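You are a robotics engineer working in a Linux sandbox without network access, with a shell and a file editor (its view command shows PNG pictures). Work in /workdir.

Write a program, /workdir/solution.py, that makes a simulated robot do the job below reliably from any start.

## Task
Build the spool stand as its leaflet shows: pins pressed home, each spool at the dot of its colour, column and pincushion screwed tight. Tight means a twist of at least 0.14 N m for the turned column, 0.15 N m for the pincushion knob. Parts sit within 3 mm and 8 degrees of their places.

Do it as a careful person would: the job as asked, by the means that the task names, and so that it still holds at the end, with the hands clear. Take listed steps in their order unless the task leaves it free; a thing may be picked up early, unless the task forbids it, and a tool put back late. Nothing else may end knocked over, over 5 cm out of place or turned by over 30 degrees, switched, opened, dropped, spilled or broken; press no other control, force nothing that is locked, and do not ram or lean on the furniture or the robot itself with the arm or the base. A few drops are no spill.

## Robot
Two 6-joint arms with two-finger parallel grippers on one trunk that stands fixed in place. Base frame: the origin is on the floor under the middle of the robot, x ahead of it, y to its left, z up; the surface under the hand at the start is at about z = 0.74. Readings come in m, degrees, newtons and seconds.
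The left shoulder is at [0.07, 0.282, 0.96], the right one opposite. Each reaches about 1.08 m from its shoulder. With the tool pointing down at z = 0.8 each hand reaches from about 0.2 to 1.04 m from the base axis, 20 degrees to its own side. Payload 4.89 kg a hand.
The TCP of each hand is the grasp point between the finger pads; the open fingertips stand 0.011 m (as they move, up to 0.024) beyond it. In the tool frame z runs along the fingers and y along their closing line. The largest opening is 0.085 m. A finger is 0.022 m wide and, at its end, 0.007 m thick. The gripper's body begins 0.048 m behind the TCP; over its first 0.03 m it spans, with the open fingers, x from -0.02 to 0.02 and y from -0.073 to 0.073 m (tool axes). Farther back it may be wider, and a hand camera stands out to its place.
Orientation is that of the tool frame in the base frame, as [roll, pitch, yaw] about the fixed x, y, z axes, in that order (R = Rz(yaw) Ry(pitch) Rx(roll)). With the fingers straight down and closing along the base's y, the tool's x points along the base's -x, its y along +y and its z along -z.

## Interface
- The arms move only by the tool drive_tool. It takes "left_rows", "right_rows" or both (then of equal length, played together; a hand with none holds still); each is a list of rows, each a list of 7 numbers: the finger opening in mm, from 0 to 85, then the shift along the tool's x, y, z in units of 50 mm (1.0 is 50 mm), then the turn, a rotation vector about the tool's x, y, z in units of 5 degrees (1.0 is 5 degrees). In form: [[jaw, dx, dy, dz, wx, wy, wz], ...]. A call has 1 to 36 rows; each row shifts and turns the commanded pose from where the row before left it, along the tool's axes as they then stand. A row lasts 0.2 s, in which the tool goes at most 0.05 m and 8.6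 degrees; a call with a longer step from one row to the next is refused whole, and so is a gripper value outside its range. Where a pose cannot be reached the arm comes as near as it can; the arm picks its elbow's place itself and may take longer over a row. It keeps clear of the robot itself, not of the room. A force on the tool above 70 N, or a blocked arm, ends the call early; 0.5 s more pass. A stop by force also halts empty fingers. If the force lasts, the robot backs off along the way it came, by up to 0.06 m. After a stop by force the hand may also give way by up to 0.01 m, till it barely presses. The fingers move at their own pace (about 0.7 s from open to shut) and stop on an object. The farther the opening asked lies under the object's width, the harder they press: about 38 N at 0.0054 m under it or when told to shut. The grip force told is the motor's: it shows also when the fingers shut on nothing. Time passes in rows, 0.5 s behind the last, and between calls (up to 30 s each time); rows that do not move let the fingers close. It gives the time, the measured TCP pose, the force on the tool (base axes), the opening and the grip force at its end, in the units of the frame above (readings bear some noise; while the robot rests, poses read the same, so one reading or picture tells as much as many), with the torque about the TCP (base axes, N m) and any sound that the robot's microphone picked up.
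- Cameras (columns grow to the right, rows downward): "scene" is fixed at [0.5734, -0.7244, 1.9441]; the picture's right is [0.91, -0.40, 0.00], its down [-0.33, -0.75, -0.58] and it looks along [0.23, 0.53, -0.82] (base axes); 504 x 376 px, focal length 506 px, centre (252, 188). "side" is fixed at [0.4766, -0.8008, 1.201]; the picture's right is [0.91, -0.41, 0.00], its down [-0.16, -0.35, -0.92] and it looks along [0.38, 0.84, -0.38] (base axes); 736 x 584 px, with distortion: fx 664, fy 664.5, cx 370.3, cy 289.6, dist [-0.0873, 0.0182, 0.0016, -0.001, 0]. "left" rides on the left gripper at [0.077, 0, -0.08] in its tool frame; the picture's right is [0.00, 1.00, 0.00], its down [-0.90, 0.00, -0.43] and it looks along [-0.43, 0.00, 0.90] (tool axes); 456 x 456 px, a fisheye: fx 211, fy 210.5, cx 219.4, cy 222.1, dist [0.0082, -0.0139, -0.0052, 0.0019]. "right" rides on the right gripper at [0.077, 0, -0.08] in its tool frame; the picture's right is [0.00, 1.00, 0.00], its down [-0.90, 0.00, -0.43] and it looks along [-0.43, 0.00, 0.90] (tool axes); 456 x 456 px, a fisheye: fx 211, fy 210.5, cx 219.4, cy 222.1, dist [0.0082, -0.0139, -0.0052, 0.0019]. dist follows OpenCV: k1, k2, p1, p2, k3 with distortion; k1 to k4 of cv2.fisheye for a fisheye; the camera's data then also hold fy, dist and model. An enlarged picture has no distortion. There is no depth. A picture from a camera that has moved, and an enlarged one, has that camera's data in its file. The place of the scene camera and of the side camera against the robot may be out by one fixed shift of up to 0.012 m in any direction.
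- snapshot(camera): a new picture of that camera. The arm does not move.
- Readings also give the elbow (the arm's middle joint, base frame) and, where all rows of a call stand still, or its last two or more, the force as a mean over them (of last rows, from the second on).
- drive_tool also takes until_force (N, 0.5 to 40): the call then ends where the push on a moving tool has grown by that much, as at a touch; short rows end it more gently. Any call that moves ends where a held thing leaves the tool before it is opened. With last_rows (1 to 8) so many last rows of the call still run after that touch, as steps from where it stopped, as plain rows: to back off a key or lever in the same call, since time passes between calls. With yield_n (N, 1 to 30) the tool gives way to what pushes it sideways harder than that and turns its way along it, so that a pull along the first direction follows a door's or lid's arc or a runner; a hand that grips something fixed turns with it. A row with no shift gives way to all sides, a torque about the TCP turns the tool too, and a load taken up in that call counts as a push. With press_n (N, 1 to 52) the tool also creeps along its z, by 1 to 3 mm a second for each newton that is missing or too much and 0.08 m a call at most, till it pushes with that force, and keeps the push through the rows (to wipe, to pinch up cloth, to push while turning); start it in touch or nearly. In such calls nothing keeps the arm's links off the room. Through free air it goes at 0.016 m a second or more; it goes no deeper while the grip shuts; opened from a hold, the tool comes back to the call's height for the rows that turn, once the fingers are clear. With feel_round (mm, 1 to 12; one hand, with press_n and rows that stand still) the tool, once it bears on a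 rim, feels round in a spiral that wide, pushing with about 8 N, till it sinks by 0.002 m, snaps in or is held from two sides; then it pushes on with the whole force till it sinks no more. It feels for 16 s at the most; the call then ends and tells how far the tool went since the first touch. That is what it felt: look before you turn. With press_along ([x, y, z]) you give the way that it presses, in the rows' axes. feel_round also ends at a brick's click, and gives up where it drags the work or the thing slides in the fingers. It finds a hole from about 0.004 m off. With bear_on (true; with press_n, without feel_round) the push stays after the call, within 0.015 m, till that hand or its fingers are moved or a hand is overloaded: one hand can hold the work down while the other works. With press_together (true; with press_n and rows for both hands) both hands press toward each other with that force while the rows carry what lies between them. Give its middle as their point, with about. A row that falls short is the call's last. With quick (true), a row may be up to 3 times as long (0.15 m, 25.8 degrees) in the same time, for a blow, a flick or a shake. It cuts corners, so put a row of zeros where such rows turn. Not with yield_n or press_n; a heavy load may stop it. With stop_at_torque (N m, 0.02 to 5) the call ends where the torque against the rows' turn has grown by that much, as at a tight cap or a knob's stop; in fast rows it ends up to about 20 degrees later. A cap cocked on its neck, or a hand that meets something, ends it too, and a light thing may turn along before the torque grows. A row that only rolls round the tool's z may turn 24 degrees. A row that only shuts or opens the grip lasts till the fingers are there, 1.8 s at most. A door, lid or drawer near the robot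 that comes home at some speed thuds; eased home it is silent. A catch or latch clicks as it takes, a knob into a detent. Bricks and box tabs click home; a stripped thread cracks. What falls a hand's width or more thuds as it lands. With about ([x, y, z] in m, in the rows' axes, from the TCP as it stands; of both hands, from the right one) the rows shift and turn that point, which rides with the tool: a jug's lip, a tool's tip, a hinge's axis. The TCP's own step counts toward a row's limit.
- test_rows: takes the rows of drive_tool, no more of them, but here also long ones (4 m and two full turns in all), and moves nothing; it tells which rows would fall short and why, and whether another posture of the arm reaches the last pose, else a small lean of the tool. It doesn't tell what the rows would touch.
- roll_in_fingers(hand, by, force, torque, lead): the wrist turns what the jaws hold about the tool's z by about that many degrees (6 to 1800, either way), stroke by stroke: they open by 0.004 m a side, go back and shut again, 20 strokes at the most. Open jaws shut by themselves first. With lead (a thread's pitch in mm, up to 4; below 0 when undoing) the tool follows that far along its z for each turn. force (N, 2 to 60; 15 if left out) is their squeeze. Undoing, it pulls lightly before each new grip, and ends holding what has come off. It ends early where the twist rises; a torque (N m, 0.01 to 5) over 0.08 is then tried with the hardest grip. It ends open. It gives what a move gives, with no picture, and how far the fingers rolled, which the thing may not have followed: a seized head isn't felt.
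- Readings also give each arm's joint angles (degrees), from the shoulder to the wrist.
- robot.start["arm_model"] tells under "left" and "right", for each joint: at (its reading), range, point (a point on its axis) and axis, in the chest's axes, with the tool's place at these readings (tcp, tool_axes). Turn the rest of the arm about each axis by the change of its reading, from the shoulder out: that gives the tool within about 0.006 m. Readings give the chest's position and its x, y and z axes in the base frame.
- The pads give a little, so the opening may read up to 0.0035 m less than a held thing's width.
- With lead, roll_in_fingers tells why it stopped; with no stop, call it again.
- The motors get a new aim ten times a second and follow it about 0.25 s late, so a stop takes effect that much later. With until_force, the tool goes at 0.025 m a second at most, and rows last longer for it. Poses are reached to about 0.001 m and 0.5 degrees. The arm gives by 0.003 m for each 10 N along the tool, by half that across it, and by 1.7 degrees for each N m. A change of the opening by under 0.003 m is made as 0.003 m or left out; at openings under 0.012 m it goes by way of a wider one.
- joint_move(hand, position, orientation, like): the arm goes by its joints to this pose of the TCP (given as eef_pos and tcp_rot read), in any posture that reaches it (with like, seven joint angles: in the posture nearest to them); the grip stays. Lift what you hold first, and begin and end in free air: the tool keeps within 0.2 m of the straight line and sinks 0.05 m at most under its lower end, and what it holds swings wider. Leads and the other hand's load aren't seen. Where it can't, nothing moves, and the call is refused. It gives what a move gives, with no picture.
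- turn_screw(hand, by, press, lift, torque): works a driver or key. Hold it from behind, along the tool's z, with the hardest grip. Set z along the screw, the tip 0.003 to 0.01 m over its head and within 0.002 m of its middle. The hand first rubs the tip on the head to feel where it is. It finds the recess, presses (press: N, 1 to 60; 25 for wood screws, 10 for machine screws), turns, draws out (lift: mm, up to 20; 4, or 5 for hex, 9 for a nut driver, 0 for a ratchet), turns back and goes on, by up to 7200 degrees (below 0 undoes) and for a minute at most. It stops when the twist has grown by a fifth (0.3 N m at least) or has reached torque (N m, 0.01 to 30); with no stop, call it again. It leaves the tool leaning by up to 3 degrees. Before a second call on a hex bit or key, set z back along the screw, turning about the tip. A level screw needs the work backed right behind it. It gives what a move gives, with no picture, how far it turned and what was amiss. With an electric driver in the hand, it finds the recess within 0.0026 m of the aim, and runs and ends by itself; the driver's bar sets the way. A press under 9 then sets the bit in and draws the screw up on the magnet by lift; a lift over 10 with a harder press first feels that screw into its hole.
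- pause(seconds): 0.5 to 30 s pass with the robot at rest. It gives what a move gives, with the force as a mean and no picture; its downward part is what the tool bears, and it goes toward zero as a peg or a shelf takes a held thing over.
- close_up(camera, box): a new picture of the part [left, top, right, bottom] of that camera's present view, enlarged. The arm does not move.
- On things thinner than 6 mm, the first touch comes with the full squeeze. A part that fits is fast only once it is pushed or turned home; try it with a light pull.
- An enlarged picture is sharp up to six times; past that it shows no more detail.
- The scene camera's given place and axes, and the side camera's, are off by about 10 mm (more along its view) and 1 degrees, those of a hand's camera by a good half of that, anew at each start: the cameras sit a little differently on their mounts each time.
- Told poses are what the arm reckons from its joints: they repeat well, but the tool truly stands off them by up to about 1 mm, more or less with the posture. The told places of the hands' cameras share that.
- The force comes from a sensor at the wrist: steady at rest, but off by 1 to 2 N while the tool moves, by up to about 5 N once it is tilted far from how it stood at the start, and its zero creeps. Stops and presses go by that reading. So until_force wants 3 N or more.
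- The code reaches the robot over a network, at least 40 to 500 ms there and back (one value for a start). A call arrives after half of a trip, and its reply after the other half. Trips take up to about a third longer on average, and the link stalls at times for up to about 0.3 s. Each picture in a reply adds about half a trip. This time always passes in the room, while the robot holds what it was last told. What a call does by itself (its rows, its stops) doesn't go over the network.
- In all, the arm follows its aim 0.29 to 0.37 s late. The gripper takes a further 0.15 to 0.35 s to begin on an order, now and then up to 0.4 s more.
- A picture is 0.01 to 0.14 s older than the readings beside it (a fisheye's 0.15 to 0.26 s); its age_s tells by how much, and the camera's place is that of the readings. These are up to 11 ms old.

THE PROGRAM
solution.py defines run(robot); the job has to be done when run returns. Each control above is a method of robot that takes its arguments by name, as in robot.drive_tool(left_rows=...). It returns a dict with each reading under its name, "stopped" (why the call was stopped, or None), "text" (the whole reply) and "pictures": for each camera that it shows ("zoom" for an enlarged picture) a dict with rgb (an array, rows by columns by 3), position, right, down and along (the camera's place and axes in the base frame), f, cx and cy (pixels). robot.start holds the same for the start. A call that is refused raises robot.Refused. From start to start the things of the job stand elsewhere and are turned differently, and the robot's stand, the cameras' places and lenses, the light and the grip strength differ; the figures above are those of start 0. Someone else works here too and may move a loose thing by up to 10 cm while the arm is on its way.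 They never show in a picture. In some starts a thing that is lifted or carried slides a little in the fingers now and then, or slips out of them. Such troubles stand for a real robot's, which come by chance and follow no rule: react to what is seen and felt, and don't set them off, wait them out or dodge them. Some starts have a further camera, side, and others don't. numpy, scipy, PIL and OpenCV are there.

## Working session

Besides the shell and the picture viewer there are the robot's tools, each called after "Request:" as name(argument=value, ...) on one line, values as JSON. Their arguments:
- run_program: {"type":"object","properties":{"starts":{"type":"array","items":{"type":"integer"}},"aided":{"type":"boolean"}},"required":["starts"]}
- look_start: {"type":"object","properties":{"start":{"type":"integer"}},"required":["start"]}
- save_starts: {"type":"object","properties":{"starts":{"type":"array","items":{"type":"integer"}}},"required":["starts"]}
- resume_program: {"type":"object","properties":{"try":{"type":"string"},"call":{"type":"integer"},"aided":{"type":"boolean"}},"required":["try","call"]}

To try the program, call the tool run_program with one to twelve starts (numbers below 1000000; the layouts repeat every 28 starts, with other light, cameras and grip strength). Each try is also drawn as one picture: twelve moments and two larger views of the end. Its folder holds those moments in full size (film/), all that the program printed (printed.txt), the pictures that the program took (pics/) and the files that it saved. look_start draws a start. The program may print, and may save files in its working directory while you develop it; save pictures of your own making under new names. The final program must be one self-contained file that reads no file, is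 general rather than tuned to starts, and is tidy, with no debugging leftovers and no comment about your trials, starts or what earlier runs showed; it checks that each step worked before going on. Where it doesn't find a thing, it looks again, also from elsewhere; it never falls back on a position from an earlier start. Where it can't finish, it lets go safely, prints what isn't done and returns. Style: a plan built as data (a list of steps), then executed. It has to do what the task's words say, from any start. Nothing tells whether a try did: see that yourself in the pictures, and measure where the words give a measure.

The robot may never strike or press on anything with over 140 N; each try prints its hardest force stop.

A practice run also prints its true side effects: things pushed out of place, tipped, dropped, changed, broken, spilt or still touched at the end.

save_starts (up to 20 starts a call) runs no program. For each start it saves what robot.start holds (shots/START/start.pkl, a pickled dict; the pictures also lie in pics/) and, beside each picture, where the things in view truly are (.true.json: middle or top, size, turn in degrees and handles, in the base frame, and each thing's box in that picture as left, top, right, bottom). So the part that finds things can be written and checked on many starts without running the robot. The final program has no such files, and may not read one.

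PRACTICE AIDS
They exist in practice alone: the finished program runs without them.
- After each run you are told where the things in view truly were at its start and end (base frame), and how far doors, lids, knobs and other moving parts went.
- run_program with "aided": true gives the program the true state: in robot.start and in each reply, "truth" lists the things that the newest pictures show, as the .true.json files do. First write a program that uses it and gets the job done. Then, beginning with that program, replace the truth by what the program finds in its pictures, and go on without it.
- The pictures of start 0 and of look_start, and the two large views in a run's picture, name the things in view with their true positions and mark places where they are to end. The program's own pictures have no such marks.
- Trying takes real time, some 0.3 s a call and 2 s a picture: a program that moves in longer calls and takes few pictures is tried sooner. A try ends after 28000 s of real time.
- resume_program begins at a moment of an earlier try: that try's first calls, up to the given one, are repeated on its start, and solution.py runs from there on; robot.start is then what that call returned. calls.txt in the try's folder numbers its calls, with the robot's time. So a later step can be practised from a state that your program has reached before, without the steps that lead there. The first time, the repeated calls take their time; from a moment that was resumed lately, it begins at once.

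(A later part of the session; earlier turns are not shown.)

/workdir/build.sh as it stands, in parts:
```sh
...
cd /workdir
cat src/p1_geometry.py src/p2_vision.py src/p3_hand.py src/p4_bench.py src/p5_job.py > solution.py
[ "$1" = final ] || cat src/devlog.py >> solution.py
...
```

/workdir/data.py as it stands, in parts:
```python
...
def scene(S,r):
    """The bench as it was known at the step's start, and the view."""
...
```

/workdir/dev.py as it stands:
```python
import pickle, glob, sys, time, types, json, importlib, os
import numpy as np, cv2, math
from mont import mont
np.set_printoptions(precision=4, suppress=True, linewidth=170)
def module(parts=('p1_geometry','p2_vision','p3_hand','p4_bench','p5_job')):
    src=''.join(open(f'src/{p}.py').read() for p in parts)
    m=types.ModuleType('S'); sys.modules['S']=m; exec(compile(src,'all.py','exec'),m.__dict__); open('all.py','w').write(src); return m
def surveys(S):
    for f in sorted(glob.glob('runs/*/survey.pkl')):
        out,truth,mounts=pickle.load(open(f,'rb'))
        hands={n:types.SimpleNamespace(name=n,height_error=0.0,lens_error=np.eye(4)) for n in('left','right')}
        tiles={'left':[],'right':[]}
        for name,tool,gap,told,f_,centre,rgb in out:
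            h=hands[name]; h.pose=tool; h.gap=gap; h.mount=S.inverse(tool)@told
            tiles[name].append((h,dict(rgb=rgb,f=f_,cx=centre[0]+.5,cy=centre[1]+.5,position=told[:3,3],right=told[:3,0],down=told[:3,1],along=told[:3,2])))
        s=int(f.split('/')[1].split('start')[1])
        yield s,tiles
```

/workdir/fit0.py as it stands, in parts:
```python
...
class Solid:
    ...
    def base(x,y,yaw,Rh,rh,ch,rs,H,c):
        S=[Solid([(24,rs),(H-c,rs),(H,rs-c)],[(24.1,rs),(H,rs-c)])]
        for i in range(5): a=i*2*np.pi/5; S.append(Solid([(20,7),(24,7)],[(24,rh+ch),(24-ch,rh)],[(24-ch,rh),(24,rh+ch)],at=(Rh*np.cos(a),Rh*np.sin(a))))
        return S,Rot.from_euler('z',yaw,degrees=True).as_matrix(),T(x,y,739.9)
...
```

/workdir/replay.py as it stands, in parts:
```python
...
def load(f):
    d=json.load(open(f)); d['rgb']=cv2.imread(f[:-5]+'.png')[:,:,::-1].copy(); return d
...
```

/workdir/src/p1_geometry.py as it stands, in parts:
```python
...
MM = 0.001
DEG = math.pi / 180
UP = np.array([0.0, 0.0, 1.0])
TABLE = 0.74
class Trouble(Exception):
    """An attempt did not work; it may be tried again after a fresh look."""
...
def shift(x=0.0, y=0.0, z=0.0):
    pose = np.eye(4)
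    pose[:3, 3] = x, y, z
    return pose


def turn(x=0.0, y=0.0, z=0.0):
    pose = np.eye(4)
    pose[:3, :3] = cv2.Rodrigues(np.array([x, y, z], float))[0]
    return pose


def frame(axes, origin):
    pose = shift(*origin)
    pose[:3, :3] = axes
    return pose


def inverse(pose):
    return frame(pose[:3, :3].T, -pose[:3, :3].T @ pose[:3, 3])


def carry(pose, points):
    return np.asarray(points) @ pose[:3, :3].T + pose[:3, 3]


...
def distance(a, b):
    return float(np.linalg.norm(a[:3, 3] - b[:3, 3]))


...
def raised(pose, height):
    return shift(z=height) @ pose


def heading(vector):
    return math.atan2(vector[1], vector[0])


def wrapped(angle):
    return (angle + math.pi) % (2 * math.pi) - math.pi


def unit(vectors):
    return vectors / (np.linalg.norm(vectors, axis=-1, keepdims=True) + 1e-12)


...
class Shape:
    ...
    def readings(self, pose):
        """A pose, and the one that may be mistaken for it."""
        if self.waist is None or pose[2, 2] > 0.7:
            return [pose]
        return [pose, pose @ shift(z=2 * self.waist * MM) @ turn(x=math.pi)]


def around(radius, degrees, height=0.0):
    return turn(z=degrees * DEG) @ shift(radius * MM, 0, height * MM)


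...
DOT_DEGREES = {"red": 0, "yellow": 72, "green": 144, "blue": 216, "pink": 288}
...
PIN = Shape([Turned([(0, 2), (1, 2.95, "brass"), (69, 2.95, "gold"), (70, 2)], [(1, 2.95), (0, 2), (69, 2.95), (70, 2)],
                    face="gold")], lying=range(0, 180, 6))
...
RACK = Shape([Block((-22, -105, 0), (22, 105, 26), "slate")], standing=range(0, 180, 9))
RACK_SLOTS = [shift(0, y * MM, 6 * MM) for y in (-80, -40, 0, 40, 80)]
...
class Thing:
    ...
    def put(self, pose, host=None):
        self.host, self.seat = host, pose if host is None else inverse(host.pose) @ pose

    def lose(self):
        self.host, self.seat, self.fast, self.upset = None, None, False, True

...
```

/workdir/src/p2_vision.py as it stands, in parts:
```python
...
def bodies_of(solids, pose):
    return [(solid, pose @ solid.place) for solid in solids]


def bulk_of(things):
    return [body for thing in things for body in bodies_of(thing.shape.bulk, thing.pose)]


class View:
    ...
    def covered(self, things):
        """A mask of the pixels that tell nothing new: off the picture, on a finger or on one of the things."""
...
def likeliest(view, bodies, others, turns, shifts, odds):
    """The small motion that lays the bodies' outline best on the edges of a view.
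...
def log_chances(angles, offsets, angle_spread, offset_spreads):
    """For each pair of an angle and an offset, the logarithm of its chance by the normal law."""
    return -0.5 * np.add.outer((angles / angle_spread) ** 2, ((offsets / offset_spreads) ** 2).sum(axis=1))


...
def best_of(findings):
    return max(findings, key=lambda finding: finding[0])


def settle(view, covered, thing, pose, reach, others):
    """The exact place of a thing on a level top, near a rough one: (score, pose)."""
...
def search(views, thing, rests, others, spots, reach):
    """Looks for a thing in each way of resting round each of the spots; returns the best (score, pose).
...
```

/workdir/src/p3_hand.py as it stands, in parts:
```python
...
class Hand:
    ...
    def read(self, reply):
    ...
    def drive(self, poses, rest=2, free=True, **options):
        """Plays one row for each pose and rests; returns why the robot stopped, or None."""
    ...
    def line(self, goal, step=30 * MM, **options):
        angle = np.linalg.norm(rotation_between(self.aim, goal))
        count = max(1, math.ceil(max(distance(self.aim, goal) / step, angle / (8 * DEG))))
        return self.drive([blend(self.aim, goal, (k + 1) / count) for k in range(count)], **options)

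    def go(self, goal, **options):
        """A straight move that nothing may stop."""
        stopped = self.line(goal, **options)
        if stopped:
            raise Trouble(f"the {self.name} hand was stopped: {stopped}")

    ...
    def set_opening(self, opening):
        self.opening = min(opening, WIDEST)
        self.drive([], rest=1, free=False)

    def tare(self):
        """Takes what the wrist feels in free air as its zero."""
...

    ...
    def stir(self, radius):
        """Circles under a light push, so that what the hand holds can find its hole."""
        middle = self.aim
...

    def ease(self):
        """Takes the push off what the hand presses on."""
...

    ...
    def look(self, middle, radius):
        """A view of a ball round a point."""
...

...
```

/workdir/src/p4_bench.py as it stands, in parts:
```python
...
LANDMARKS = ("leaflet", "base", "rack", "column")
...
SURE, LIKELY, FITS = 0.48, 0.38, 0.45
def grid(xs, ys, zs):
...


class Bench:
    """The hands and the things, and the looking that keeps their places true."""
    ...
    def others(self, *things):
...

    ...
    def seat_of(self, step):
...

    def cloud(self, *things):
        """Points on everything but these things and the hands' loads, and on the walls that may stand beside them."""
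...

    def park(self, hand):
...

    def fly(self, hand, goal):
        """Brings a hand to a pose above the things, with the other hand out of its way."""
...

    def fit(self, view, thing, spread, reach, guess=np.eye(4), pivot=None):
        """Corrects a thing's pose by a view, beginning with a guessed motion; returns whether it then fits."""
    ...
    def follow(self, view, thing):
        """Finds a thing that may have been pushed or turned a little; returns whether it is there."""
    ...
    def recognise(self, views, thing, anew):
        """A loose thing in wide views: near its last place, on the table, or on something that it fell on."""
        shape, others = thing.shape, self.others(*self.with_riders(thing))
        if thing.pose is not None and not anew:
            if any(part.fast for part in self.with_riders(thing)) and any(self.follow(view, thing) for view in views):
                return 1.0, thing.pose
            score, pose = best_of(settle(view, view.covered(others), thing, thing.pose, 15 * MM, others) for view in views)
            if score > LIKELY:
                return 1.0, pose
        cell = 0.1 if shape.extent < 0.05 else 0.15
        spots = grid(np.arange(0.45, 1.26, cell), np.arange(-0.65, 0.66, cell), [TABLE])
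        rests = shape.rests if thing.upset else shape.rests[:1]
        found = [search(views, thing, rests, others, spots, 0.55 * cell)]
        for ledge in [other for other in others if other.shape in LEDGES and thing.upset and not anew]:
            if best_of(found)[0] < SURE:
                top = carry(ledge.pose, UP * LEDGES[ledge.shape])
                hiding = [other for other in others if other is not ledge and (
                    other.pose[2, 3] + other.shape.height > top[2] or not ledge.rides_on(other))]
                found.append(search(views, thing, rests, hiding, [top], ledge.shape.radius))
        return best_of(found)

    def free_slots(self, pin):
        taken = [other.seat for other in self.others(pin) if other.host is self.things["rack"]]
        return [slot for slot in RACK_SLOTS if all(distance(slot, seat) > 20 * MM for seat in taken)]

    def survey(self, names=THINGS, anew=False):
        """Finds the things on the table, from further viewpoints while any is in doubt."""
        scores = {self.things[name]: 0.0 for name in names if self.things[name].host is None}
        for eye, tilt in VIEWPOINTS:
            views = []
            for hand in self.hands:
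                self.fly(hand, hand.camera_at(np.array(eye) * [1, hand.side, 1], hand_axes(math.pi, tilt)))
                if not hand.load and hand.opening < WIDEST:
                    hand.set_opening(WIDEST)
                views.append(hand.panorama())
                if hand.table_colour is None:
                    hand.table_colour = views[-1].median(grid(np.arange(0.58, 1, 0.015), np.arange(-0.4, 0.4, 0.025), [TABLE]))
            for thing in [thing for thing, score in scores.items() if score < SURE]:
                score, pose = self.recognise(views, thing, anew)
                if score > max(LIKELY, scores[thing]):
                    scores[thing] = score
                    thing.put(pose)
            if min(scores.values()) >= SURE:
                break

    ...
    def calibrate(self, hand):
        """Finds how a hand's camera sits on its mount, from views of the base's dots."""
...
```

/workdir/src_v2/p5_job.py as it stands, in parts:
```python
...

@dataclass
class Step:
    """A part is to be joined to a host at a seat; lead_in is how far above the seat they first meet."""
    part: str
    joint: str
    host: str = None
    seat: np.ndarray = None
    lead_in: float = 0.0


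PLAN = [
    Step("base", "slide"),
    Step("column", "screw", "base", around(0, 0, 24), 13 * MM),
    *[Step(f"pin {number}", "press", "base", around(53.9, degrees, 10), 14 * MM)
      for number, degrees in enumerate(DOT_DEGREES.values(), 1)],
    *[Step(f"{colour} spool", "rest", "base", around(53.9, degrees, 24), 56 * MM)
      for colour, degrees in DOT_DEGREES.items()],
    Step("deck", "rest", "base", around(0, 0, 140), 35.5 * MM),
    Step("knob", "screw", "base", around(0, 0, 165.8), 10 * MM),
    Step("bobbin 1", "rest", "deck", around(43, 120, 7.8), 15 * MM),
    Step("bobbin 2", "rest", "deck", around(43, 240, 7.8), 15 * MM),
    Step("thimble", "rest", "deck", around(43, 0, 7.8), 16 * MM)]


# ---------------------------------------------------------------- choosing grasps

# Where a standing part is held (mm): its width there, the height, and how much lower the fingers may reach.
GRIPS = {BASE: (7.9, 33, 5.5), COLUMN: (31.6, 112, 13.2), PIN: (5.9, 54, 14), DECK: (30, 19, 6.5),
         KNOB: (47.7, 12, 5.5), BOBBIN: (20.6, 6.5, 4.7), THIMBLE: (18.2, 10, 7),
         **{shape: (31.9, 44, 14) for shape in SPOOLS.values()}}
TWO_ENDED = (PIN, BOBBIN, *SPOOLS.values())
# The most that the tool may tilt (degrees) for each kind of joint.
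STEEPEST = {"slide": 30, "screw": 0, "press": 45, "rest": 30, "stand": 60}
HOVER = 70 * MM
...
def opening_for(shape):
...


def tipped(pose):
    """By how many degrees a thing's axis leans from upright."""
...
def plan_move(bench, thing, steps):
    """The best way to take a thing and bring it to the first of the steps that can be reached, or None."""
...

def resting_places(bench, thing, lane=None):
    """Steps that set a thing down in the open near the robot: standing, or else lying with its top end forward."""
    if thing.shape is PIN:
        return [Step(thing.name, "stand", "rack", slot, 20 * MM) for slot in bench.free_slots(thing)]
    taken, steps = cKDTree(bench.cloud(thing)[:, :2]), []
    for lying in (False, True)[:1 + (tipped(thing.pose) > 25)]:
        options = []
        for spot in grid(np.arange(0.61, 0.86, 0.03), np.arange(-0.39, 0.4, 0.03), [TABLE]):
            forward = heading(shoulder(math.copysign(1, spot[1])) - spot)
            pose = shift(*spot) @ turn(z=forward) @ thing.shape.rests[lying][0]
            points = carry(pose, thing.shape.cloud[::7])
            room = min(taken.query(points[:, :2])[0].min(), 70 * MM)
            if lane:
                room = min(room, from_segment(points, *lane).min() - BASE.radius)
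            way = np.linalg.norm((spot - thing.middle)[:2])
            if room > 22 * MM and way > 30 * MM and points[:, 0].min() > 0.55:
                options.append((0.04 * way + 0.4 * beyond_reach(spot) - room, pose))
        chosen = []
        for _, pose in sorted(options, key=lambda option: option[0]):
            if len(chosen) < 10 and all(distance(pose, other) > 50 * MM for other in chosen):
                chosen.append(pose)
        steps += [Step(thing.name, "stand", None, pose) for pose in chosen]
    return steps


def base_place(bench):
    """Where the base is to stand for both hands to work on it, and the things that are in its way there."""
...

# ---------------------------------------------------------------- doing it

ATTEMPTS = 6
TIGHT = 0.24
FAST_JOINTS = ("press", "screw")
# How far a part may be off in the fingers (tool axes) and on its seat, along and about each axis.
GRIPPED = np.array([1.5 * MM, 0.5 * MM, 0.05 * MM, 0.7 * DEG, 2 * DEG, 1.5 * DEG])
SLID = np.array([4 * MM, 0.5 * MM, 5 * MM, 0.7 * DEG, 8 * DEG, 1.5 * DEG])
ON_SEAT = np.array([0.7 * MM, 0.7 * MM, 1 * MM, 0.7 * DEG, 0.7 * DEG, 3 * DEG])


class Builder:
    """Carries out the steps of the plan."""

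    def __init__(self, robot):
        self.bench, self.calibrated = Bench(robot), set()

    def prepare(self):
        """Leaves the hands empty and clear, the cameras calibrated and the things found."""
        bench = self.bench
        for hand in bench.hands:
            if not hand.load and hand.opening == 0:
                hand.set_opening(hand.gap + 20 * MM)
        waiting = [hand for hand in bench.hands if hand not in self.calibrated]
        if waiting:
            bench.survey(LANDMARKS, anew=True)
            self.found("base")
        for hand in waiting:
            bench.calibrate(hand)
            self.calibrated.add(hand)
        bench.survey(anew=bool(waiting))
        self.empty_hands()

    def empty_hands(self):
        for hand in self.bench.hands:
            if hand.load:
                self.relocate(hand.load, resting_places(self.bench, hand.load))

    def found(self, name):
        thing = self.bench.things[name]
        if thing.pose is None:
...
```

View /workdir/tmp/m.jpg

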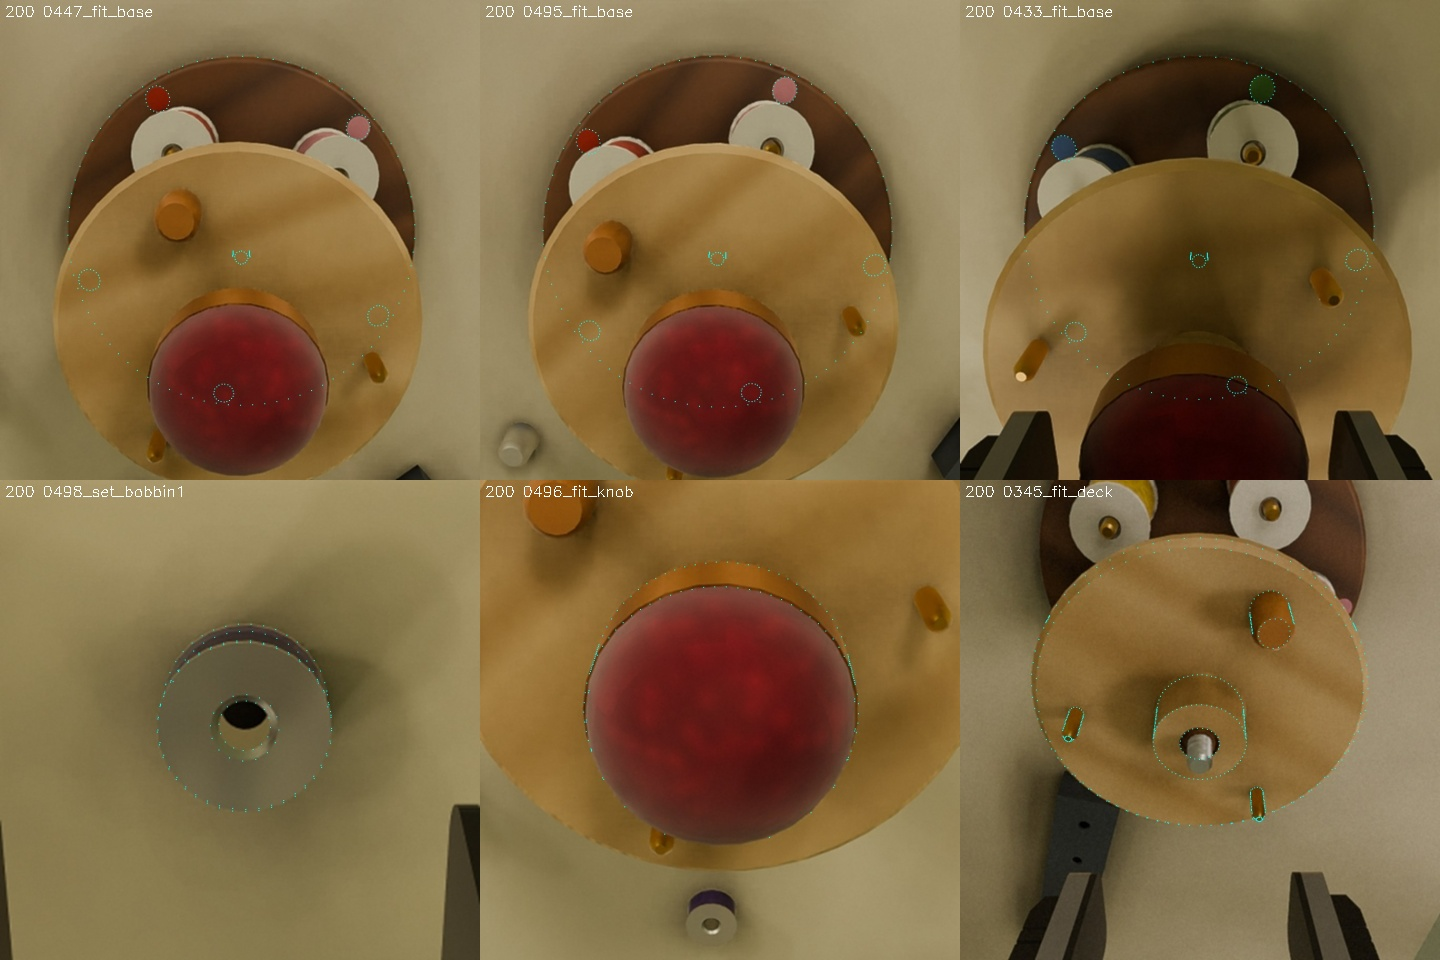

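```bash
cd /workdir; python - <<'EOF'
import re
s=open('src/p5_job.py').read()

# ---- plan
a=s.index('@dataclass\nclass Step'); b=s.index('# ---------------------------------------------------------------- choosing grasps')
s=s[:a]+'''@dataclass
class Step:
    """A part is to be joined to a host at a seat.

    The two first meet lead_in above the seat, and below entry the part has found its way.
    A screwed part is turned till it takes the twist (N m).
    """
    part: str
    joint: str
    host: str = None
    seat: np.ndarray = None
    lead_in: float = 0.0
    entry: float = 0.0
    twist: float = 0.0


# The deck is set a little against the way in which the knob may draw it along.
PLAN = [
    Step("base", "slide"),
    Step("column", "screw", "base", around(0, 0, 24), 13 * MM, 9.5 * MM, twist=0.22),
    *[Step(f"pin {number}", "press", "base", around(53.9, degrees, 10), 14 * MM, 9 * MM)
      for number, degrees in enumerate(DOT_DEGREES.values(), 1)],
    *[Step(f"{colour} spool", "rest", "base", around(53.9, degrees, 24), 56 * MM, 12 * MM)
      for colour, degrees in DOT_DEGREES.items()],
    Step("deck", "rest", "base", around(0, 2.5, 140), 35.5 * MM, 12 * MM),
    Step("knob", "screw", "deck", around(0, 0, 25.8), 10 * MM, 8.3 * MM, twist=0.17),
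    Step("bobbin 1", "rest", "deck", around(43, 120, 7.8), 15 * MM, 7 * MM),
    Step("bobbin 2", "rest", "deck", around(43, 240, 7.8), 15 * MM, 7 * MM),
    Step("thimble", "rest", "deck", around(43, 0, 7.8), 16 * MM, 7 * MM)]


'''+s[b:]

# ---- resting places
a=s.index('def resting_places'); b=s.index("        options = []\n        for spot in grid(np.arange(0.61")
s=s[:a]+'''def resting_places(bench, thing, lane=None):
    """Steps that set a thing down near the robot: in the rack, standing, or else lying with its top end forward."""
    taken = cKDTree(bench.cloud(thing)[:, :2])
    steps = [Step(thing.name, "stand", "rack", slot, 20 * MM, 10 * MM) for slot in bench.free_slots(thing)]
    for rest in thing.shape.rests[:1 + (tipped(thing.pose) > 25)]:
'''+s[b:]
s=s.replace("@ thing.shape.rests[lying][0]","@ rest[0]")

# ---- doing it
a=s.index('# ---------------------------------------------------------------- doing it')
s=s[:a]+'''# ---------------------------------------------------------------- doing it

ATTEMPTS = 7
FAST_JOINTS = ("press", "screw")
# A twist (N m) that is safely over what the task asks for.
TIGHT = 0.17
# How far a fit may move a part that is in the fingers or on its seat, along and about each axis.
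IN_FINGERS = np.array([0.4 * MM, 0.5 * MM, 0.15 * MM, 0.3 * DEG, 0.3 * DEG, 1.5 * DEG])
ON_SEAT = np.array([0.7 * MM, 0.7 * MM, 1 * MM, 0.7 * DEG, 0.7 * DEG, 3 * DEG])


def level(pose, height):
    return shift(*pose[:2, 3], height) @ turn(z=heading(pose[:, 0]))


class Builder:
    """Carries out the steps of the plan."""

    def __init__(self, robot):
        self.bench, self.calibrated = Bench(robot), set()

    def prepare(self):
        """Leaves the hands empty and clear, the cameras calibrated and the things found."""
        bench = self.bench
        for hand in bench.hands:
            if not hand.load and hand.opening == 0:
                hand.set_opening(hand.gap + 20 * MM)
        waiting = [hand for hand in bench.hands if hand not in self.calibrated]
        if waiting:
            bench.survey(LANDMARKS, anew=True)
            self.found("base")
        for hand in waiting:
            bench.calibrate(hand)
            self.calibrated.add(hand)
        bench.survey(anew=bool(waiting))
        self.empty_hands()

    def empty_hands(self):
        for hand in self.bench.hands:
            if hand.load:
                self.relocate(hand.load, resting_places(self.bench, hand.load))

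    def found(self, name):
        thing = self.bench.things[name]
        if thing.pose is None:
            raise Trouble(f"the {name} is nowhere to be seen")
        return thing

    def perform(self, step):
        """Does one step. A part that was seen nowhere else is felt for on its seat."""
        bench, thing = self.bench, self.bench.things[step.part]
        if step.joint == "slide":
            return self.slide(self.found(step.part))
        host = self.found(step.host)
        if thing.pose is None or thing.loose and distance(thing.pose, bench.seat_of(step)) < 5 * MM:
            thing.put(bench.seat_of(step), host)
        for _ in range(4):
            move = self.relocate(thing, [step] + (resting_places(bench, thing) if thing.loose else []))
            if move.step.joint == step.joint:
                return self.check(move.hand, step)
        raise Trouble(f"no grasp brings the {thing.name} to its place")

    def slide(self, base):
        """Draws the base over the table, by its stud, to where both hands reach it."""
        bench = self.bench
        spot, blockers = base_place(bench)
        lane = base.pose[:3, 3], spot
        if np.array_equal(*lane):
            return
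        for thing in blockers:
            self.relocate(thing, resting_places(bench, thing, lane))
        move = plan_move(bench, base, [Step("base", "slide", None, frame(base.pose[:3, :3], spot))])
        if move is None:
            raise Trouble("no grasp draws the base nearer")
        hand = move.hand
        self.take(move)
        try:
            hand.go(shift(*(spot - base.pose[:3, 3])[:2]) @ hand.aim, step=8 * MM)
        finally:
            if hand.load:
                self.release(hand, level(base.pose, TABLE), None)
        self.sight(hand, base)
        if np.linalg.norm(base.pose[:3, 3] - spot) > 10 * MM:
            raise Trouble("the base did not come along")

    def relocate(self, thing, steps):
        """Brings a thing to the first of the steps that can be reached, and returns how it went there."""
        move = plan_move(self.bench, thing, steps)
        if move is None:
            raise Trouble(f"the {thing.name} cannot be taken and set down")
        hand, step = move.hand, move.step
        begun = step.joint in FAST_JOINTS and not thing.loose
        if not hand.load:
            self.take(move)
        if not begun:
            self.enter(move)
        try:
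            if step.joint == "screw":
                self.screw(move)
            elif begun:
                self.press(hand)
        finally:
            if hand.load:
                height = max(0.0, self.left_to_go(move)) if step.joint == "screw" else 0.0
                self.release(hand, raised(self.bench.seat_of(step), height), self.bench.things.get(step.host))
        return move

    def sight(self, hand, thing):
        """Measures a loose thing that lies under a hand."""
        view, before = hand.look(thing.middle, 1.15 * thing.shape.extent + 15 * MM), thing.pose
        score, pose = best_of(settle(view, view.covered([]), thing, reading, 14 * MM, self.bench.others(thing))
                              for reading in thing.shape.readings(before))
        if score < LIKELY:
            thing.lose()
            raise Trouble(f"the {thing.name} is not where it was")
        thing.put(pose)
        if distance(pose, before) > 15 * MM:
            raise Trouble(f"the {thing.name} lies otherwise than it seemed to")

    def sight_load(self, hand):
        """Measures how a thing sits in the fingers: as it did before, or slid down and swung between the pads."""
        thing, closing = hand.load, hand.pose[:3, 1]
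        across = unit(np.cross(closing, UP))
        pivot = frame(np.column_stack([across, closing, np.cross(across, closing)]), carry(hand.pose, hand.grasp.pinch))
        view = hand.look(thing.middle, 1.1 * thing.shape.extent + 10 * MM)
        angles = np.arange(-24, 25) * 0.5 * DEG
        offsets = grid(np.arange(-8, 9) * 0.5, np.arange(-2, 3) * 0.6, np.arange(-20, 9) * 0.5) * MM
        odds = np.maximum(log_chances(angles, offsets, 0.8 * DEG, np.array([1, 1, 0.5]) * MM),
                          log_chances(angles, offsets, 6 * DEG, np.array([1.5, 1, 5]) * MM) - 4)
        motion = likeliest(view, bodies_of(thing.shape.solids, thing.pose), bulk_of(self.bench.others(thing)),
                           [pivot @ turn(y=angle) @ inverse(pivot) for angle in angles], offsets @ pivot[:3, :3].T, odds)
        thing.put(motion @ thing.pose, hand)
        self.bench.fit(view, thing, IN_FINGERS, 1 * MM, pivot=pivot)

    def sight_host(self, hand, host):
        """Measures what carries a part or is to take it, which may have been pushed a little."""
        if not self.bench.follow(hand.look(host.middle, 1.15 * host.shape.extent + 10 * MM), host):
            raise Trouble(f"the {host.name} is not where it was")

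    def take(self, move):
        hand, thing, grasp = move.hand, move.thing, move.grasp
        thing.put(move.pose, thing.host)
        hand.opening = grasp.opening
        self.bench.fly(hand, raised(thing.pose @ grasp.tool, HOVER))
        if thing.host:
            self.sight_host(hand, thing.host)
        else:
            self.sight(hand, thing)
        goal = thing.pose @ grasp.tool
        if distance(raised(goal, HOVER), hand.aim) > 1.5 * MM:
            hand.go(raised(goal, HOVER - 10 * MM))
        hand.tare()
        if hand.line(goal, step=5 * MM, until_force=5) and distance(hand.pose, goal) > 2.5 * MM:
            hand.go(raised(hand.aim, 30 * MM))
            raise Trouble(f"the fingers touched something beside the {thing.name}")
        hand.set_opening(0.0)
        if not max(grasp.width - 4.5 * MM, 0.6 * grasp.width) < hand.gap < grasp.width + 3.5 * MM:
            hand.set_opening(grasp.opening)
            thing.lose()
            raise Trouble(f"the fingers missed the {thing.name}")
        hand.load, hand.grasp = thing, grasp
        thing.put(thing.pose, hand)
        thing.seat = shift(y=-carry(thing.seat @ grasp.tool, grasp.pinch)[1]) @ thing.seat

    def tool_for(self, move, height):
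        """The tool's pose that holds the thing this high above its seat."""
        return raised(self.bench.seat_of(move.step) @ inverse(move.thing.seat), height)

    def left_to_go(self, move):
        return move.thing.pose[2, 3] - self.bench.seat_of(move.step)[2, 3]

    def enter(self, move):
        """Carries the thing over its seat and puts it in; where it stays on a rim, all is measured anew."""
        hand, thing, step = move.hand, move.thing, move.step
        hand.go(raised(hand.aim, 30 * MM), step=15 * MM)
        self.bench.fly(hand, self.tool_for(move, step.lead_in + 35 * MM))
        for next_hover in (55 * MM, 25 * MM, 45 * MM, 35 * MM):
            self.sight_load(hand)
            if step.host:
                self.sight_host(hand, self.bench.things[step.host])
            if self.lower(move) and (step.joint != "press" or self.press(hand)):
                return
            early = self.left_to_go(move) - step.lead_in
            if self.caught(hand):
                return
            if 0.7 * MM < early < 8 * MM:
                sight = thing.pose[:3, 3] - (hand.pose @ hand.mount)[:3, 3]
                thing.put(shift(*sight * early / -sight[2]) @ thing.pose, hand)
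            hand.go(raised(hand.aim, step.lead_in + next_hover - self.left_to_go(move)), step=8 * MM)
        raise Trouble(f"the {thing.name} does not go in")

    def lower(self, move):
        """Lowers the thing as far as it goes under a light push; returns whether it has found its way."""
        hand, step = move.hand, move.step
        hand.go(self.tool_for(move, step.lead_in + 20 * MM), step=15 * MM)
        hand.tare()
        hand.line(self.tool_for(move, -6 * MM), step=3 * MM, until_force=4)
        if self.left_to_go(move) > step.lead_in + 10 * MM:
            return False
        if step.host is None or self.left_to_go(move) < 2 * MM:
            return True
        for radius in (0, 1, 2, 3):
            if radius:
                hand.stir(radius * MM)
            hand.press(7, rest=min(6 + math.ceil(self.left_to_go(move) / (3 * MM)), 30))
            if self.left_to_go(move) < step.entry:
                return True
        return False

    @staticmethod
    def caught(hand):
        """Tries with a light pull whether the thing is fast in its host after all."""
        hand.ease()
        down = hand.aim
        hand.go(raised(down, 5 * MM), rest=5, free=False)
        if hand.force[2] > -1.3:
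            return False
        hand.go(down, free=False)
        return True

    @staticmethod
    def press(hand):
        """Pushes the thing down; returns whether it was heard to go home."""
        for force in (16, 21):
            hand.press(force)
            if "snap" in hand.heard or "click" in hand.heard:
                return True
        return False

    def screw(self, move):
        """Turns the thing clockwise, stroke by stroke and bearing down, and at last in small steps till it is tight."""
        hand = move.hand
        snug, turned, twists = False, 0.0, [0.0, 0.0]
        hand.press(10)
        while sorted(twists)[-2] < move.step.twist and sum(twist >= TIGHT for twist in twists) < 7:
            if turned > 12 * 2 * math.pi:
                raise Trouble(f"the {move.thing.name} does not get tight")
            if hand.roll < -115 * DEG:
                self.regrip(move)
            angles = np.arange(1, 3) * 1.5 * DEG if snug else np.arange(8 * DEG, hand.roll + 160 * DEG, 8 * DEG)
            axis = shift(*self.bench.seat_of(move.step)[:3, 3])
            poses = [hand.aim] * 2 + [axis @ turn(z=-angle) @ inverse(axis) @ hand.aim for angle in angles]
            turned += max(angles[-1], 30 * DEG)
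            if snug:
                hand.press(8, poses, rest=4)
                twists.append(hand.torque[2])
                snug = max(twists[-2:]) > 0.06 or max(twists) >= TIGHT
            else:
                snug = bool(hand.press(10, poses, rest=0, stop_at_torque=0.08))
                twists = [0.0, 0.07]

    def regrip(self, move):
        """Lets go of a thing on its thread, rolls the wrist back and takes hold again."""
        hand, thing, tool = move.hand, move.thing, move.grasp.tool
        hand.ease()
        height = self.left_to_go(move)
        hand.set_opening(move.grasp.opening)
        self.sight_host(hand, self.bench.things[move.step.host])
        pose = shift(*self.bench.seat_of(move.step)[:3, 3] + height * UP)
        pose = pose @ turn(z=heading(hand.pose[:, 0]) - heading(tool[:, 0]))
        back = 160 * DEG - hand.roll
        hand.drive([pose @ turn(z=angle) @ tool for angle in np.linspace(0, back, math.ceil(back / (22 * DEG)) + 1)])
        hand.tare()
        hand.set_opening(0.0)
        thing.put(pose @ turn(z=back), hand)

    def release(self, hand, pose, host):
        thing = hand.load
        hand.ease()
        thing.put(pose, host)
        hand.load = None
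        hand.set_opening(opening_for(thing.shape))
        hand.go(raised(hand.aim, HOVER), step=15 * MM)

    def check(self, hand, step):
        """Looks, if need be twice, whether the part sits on its seat."""
        bench = self.bench
        thing, host = bench.things[step.part], bench.things[step.host]
        for rise in (0, 30 * MM):
            if rise:
                hand.go(raised(hand.aim, rise))
            self.sight_host(hand, host)
            seat = bench.seat_of(step)
            thing.put(seat, host)
            seen = bench.fit(hand.look(thing.middle, 1.1 * thing.shape.extent + 10 * MM), thing, ON_SEAT, 4 * MM)
            turned = abs(wrapped(heading(thing.pose[:, 0]) - heading(seat[:, 0]))) * thing.shape.keyed
            if seen and distance(thing.pose, seat) < 3 * MM and turned < 3.5 * DEG:
                thing.put(level(thing.pose, seat[2, 3]) if thing.shape.keyed else seat, host)
                thing.fast = step.joint in FAST_JOINTS
                return
        if not seen:
            thing.lose()
        raise Trouble(f"the {thing.name} is not on its seat")

    def attempt(self, step, fresh):
        for _ in range(ATTEMPTS):
            try:
                if not fresh:
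                    self.prepare()
                self.perform(step)
                return True
            except Trouble as trouble:
                print(f"{step.part}: {trouble}")
                fresh = False
        return False

    def withdraw(self):
        for action in [self.empty_hands] + [lambda hand=hand: self.bench.park(hand) for hand in self.bench.hands]:
            try:
                action()
            except Trouble as trouble:
                print(trouble)


def run(robot):
    builder = Builder(robot)
    for number, step in enumerate(PLAN):
        if not builder.attempt(step, fresh=number > 0):
            print("Not done:", ", ".join(rest.part for rest in PLAN[number:]))
            break
    else:
        print("The spool stand is built.")
    builder.withdraw()
'''
open('src/p5_job.py','w').write(s)

s=open('src/p4_bench.py').read()
s=s.replace('''        rests = shape.rests if thing.upset else shape.rests[:1]
        found = [search(views, thing, rests, others, spots, 0.55 * cell)]
''','''        rests = shape.rests[shape is PIN:] if thing.upset else shape.rests[:1]
        rack = self.things["rack"]
        found = [settle(view, view.covered([other for other in others if other is not rack]), thing, rack.pose @ slot,
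                        4 * MM, others) for view in views for slot in self.free_slots(thing)]
        found.append(search(views, thing, rests, others, spots, 0.55 * cell))
''')
s=s.replace('''    def free_slots(self, pin):
        taken = [other.seat for other in self.others(pin) if other.host is self.things["rack"]]
        return [slot for slot in RACK_SLOTS if all(distance(slot, seat) > 20 * MM for seat in taken)]
''','''    def free_slots(self, thing):
        """The places in the rack that are open to a thing."""
        rack = self.things["rack"]
        if thing.shape is not PIN or rack.pose is None:
            return []
        pins = [other for other in self.others(thing) if other.shape is PIN]
        return [slot for slot in RACK_SLOTS if all(distance(rack.pose @ slot, pin.pose) > 20 * MM for pin in pins)]
''')
s=s.replace('''                    scores[thing] = score
                    thing.put(pose)
''','''                    scores[thing] = score
                    swapped = thing.shape is RACK and thing.pose is not None and pose[:, 0] @ thing.pose[:, 0] < 0
                    thing.put(pose @ turn(z=math.pi * swapped))
''')
open('src/p4_bench.py','w').write(s)
EOF
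grep -n "hand.roll\|self.roll" src/*.py
```

```text
src/p3_hand.py:104:        self.roll = self.side * reply[f"{self.name}_joint angles"][6] * DEG
src/p5_job.py:456:            if hand.roll < -115 * DEG:
src/p5_job.py:458:            angles = np.arange(1, 3) * 1.5 * DEG if snug else np.arange(8 * DEG, hand.roll + 160 * DEG, 8 * DEG)
src/p5_job.py:479:        back = 160 * DEG - hand.roll
```

```bash
cd /workdir; python - <<'EOF'
import json,glob
f=sorted(glob.glob('shots/0/pics/*scene.true.json'))[0]
d=json.load(open(f)); d=d if isinstance(d,list) else d.get('things',d)
for t in d[:20]: print(str(t)[:330])
EOF
cat data.py | head -60; cat t_lost.py
```

```text
{'name': 'spool stand base', 'centre': [0.893, 0.123, 0.758], 'size': [0.168, 0.168, 0.037], 'yaw': -1.0, 'tilt': 0, 'foot_top_z': [0.74, 0.777], 'box': [212, 152, 270, 202]}
{'name': 'red quilting spool', 'centre': [0.961, -0.248, 0.765], 'size': [0.032, 0.032, 0.05], 'yaw': -79.0, 'tilt': 0, 'foot_top_z': [0.74, 0.79], 'box': [314, 260, 328, 280]}
{'name': 'yellow quilting spool', 'centre': [0.796, -0.033, 0.765], 'size': [0.032, 0.032, 0.05], 'yaw': -30.0, 'tilt': 0, 'foot_top_z': [0.74, 0.79], 'box': [224, 217, 236, 237]}
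{'name': 'green quilting spool', 'centre': [0.815, -0.36, 0.765], 'size': [0.032, 0.032, 0.05], 'yaw': 114.0, 'tilt': 0, 'foot_top_z': [0.74, 0.79], 'box': [282, 322, 296, 342]}
{'name': 'blue quilting spool', 'centre': [1.001, -0.064, 0.765], 'size': [0.032, 0.032, 0.05], 'yaw': 19.0, 'tilt': 0, 'foot_top_z': [0.74, 0.79], 'box': [296, 200, 309, 220]}
{'name': 'pink quilting spool', 'centre': [0.872, -0.211, 0.765], 'size': [0.032, 0.032, 0.05], 'yaw': 103.0, 'tilt': 0, 'foot_top_z': [0.74, 0.79], 'box': [277, 261, 290, 281]}
{'name': 'bobbin deck', 'centre': [0.999, 0.407, 0.753], 'size': [0.116, 0.116, 0.026], 'yaw': -83.0, 'tilt': 0, 'foot_top_z': [0.74, 0.766], 'box': [220, 91, 255, 118]}
{'name': 'steel thimble', 'centre': [0.937, -0.182, 0.751], 'size': [0.019, 0.019, 0.023], 'yaw': 77.0, 'tilt': 0, 'foot_top_z': [0.74, 0.763], 'box': [297, 251, 304, 261]}
{'name': 'full bobbin', 'centre': [0.859, -0.153, 0.746], 'size': [0.021, 0.021, 0.012], 'yaw': 53.0, 'tilt': 0, 'foot_top_z': [0.74, 0.752], 'box': [266, 253, 273, 262]}
{'name': 'full bobbin', 'centre': [0.98, -0.334, 0.746], 'size': [0.021, 0.021, 0.012], 'yaw': 164.0, 'tilt': 0, 'foot_top_z': [0.74, 0.752], 'box': [339, 295, 347, 304]}
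{'name': 'turned column', 'centre': [0.898, 0.296, 0.756], 'size': [0.032, 0.032, 0.152], 'yaw': 153.0, 'tilt': 90, 'foot_top_z': [0.74, 0.772], 'box': [198, 123, 246, 143]}
{'name': 'pincushion knob', 'centre': [0.744, 0.068, 0.759], 'size': [0.048, 0.048, 0.038], 'yaw': -40.0, 'tilt': 0, 'foot_top_z': [0.74, 0.777], 'box': [191, 199, 208, 216]}
{'name': 'brass spool pin', 'centre': [0.773, 0.422, 0.781], 'size': [0.006, 0.006, 0.07], 'yaw': 178.0, 'tilt': 0, 'foot_top_z': [0.746, 0.816]}
{'name': 'brass spool pin', 'centre': [0.772, 0.382, 0.781], 'size': [0.006, 0.006, 0.07], 'yaw': 178.0, 'tilt': 0, 'foot_top_z': [0.746, 0.816]}
{'name': 'brass spool pin', 'centre': [0.77, 0.342, 0.781], 'size': [0.006, 0.006, 0.07], 'yaw': 178.0, 'tilt': 0, 'foot_top_z': [0.746, 0.816]}
{'name': 'brass spool pin', 'centre': [0.768, 0.302, 0.781], 'size': [0.006, 0.006, 0.07], 'yaw': 178.0, 'tilt': 0, 'foot_top_z': [0.746, 0.816]}
"""Records of the enlarged pictures of batch 011."""
from dev import *; import replay, re, functools
def records(batch='011'):
    out=[]
    for d in sorted(glob.glob(f'runs/{batch}_start*')):
        run=d.split('/')[1]; hand='left'; gap={'left':.085,'right':.085}; slant=0; seen=set(); cal=0; joint=None; seat=None; ntry=0
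        for l in open(d+'/log.txt'):
            m=re.match(r'\[(\d+) \d+s\] +(.*)',l)
            if not m: continue
            call,t=int(m[1]),m[2]
            if t.startswith('calibrated'): cal+=1; hand='right'
            if q:=re.match(r'take (.*) (left|right) slant (\S+) for (\w+) \[(.*)\]',t):
                hand,slant,joint,seat=q[2],float(q[3]),q[4],np.array(q[5].split(),float)/1000; gap[hand]=None; part=q[1]; ntry=0
            if q:=re.match(r'([lr]) n\d+ .* gap ([\d.]+)',t): gap['left' if q[1]=='l' else 'right']=float(q[2])/1000
            q=re.match(r'(settle|fit) (.*?)( in hand)? (score|share) (\S+) moved \[(.*?)\].* at \[(.*?)\] *(truth-est \[(.*?)\])?',t)
            if q and call not in seen and os.path.exists(d+f'/v{call:04d}_{"set" if q[1]=="settle" else "fit"}_{q[2].replace(" ","")}.jpg') and not os.path.exists(d+f'/v{call:04d}_pano.jpg'):
                seen.add(call); at=np.array(q[7].split(),float)/1000; te=np.array(q[9].split(),float)/1000 if q[9] else None
                kind='calib' if cal<2 else 'hover' if q[1]=='settle' else 'hand' if q[3] else 'fit'
                if kind=='hand': ntry+=1
                out.append(types.SimpleNamespace(run=run,start=int(run[9:]),call=call,hand=hand,gap=gap[hand],kind=kind,name=q[2],score=float(q[5]),at=at,moved=np.array(q[6].split(),float)/1000,
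                    truth=None if te is None or np.abs(te).max()>.038 else at+te,slant=slant,joint=joint,seat=seat,ntry=ntry))
    return out
@functools.cache
def states(run):
    return {int(f[-8:-4]):pickle.load(open(f,'rb')) for f in sorted(glob.glob(f'runs/{run}/s*.pkl'))}
def scene(S,r):
    """The bench as it was known at the step's start, and the view."""
    sts=states(r.run); k=max(c for c in sts if c<r.call); st=sts[k]
    if r.kind=='calib': st=sts[min([c for c in sts if c>=r.call] or [k])]
    b=S._restore(None,pickle.loads(pickle.dumps(st))); h=b.bench.hands[r.hand=='right']
    d=replay.load(replay.files(r.run)[r.call])
    if r.kind=='calib': h.lens_error,h.height_error=np.eye(4),0.0
    nom=np.array([.077,0,-.0797]); cam=S.camera_pose(d); R=(cam@S.inverse(h.mount))[:3,:3]
    h.pose=S.raised(S.frame(R,cam[:3,3]-(h.mount[:3,3]-nom)*[-1,1,-1]-R@nom),h.height_error)
    h.gap=r.gap if r.gap is not None else S.opening_for(S.THINGS[r.name]) if r.name in S.THINGS and S.THINGS[r.name] in S.GRIPS else .024
    return b.bench,h,S.View(d,h)
if __name__=='__main__':
    from collections import Counter
    print(Counter((r.kind,r.name.split()[-1] if 'spool' in r.name else r.name.split()[0]) for r in records()))
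from dev import *; import replay, re, truthlib
S=module(); run='010_start20'
b=S.Builder(types.SimpleNamespace(start=truthlib.start(20))); bench=b.bench
for l in open(f'runs/{run}/log.txt'):
    m=re.match(r'\[577 .*recognise (.*?) [\d.]+ \[(.*?)\]',l)
    if m and 'pin ' not in m[1]:
        t=bench.things[m[1]]; c=np.array(m[2].split(),float)/1000; t.put(S.shift(c[0],c[1],.74))
base=bench.things['base']; base.put(base.pose@S.turn(z=S.heading(np.array([651.7-643,76.4-129.5]))))
bench.things['leaflet'].put(None)
for st in S.PLAN[1:4]: t=bench.things[st.part]; t.put(bench.seat_of(st),base); t.fast=True
pin=bench.things['pin 3']; pin.put(None)
for calls in((569,577),(585,593)):
    views=[replay.pano(S,run,c,n) for c,n in zip(calls,('left','right'))]
    t=time.time(); sc,pose=bench.recognise(views,pin,False); print(sc,S.carry(pose,S.PIN.middle),S.tipped(pose),S.heading(pose[:,2])/S.DEG,time.time()-t)
pin.put(pose)
t=time.time(); m=S.plan_move(bench,pin,[S.PLAN[4]]+S.resting_places(bench,pin)); print(time.time()-t)
print(m and (m.hand.name,m.grasp.slant,m.grasp.pinch,S.carry(m.grasp.tool,m.grasp.pinch),m.step.joint))
# pins in the rack, seen from the hover
for call,mid in((199,(815,315)),(334,(811,355)),(461,(808,395))):
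    v=replay.view(S,run,call,'left',0.024); v.hand.table_colour=views[0].hand.table_colour
    rack=bench.things['rack']; rack.put(S.shift(.8085,.3948,.74)@S.turn(z=math.radians(4.5)))
    p=bench.things['pin 5']; p.put(S.shift(mid[0]/1000,mid[1]/1000,.746),rack)
    sc,pose=S.settle(v,v.covered([]),p,p.pose,0.003,[rack]); print(call,sc,pose[:3,3]*1000)
```

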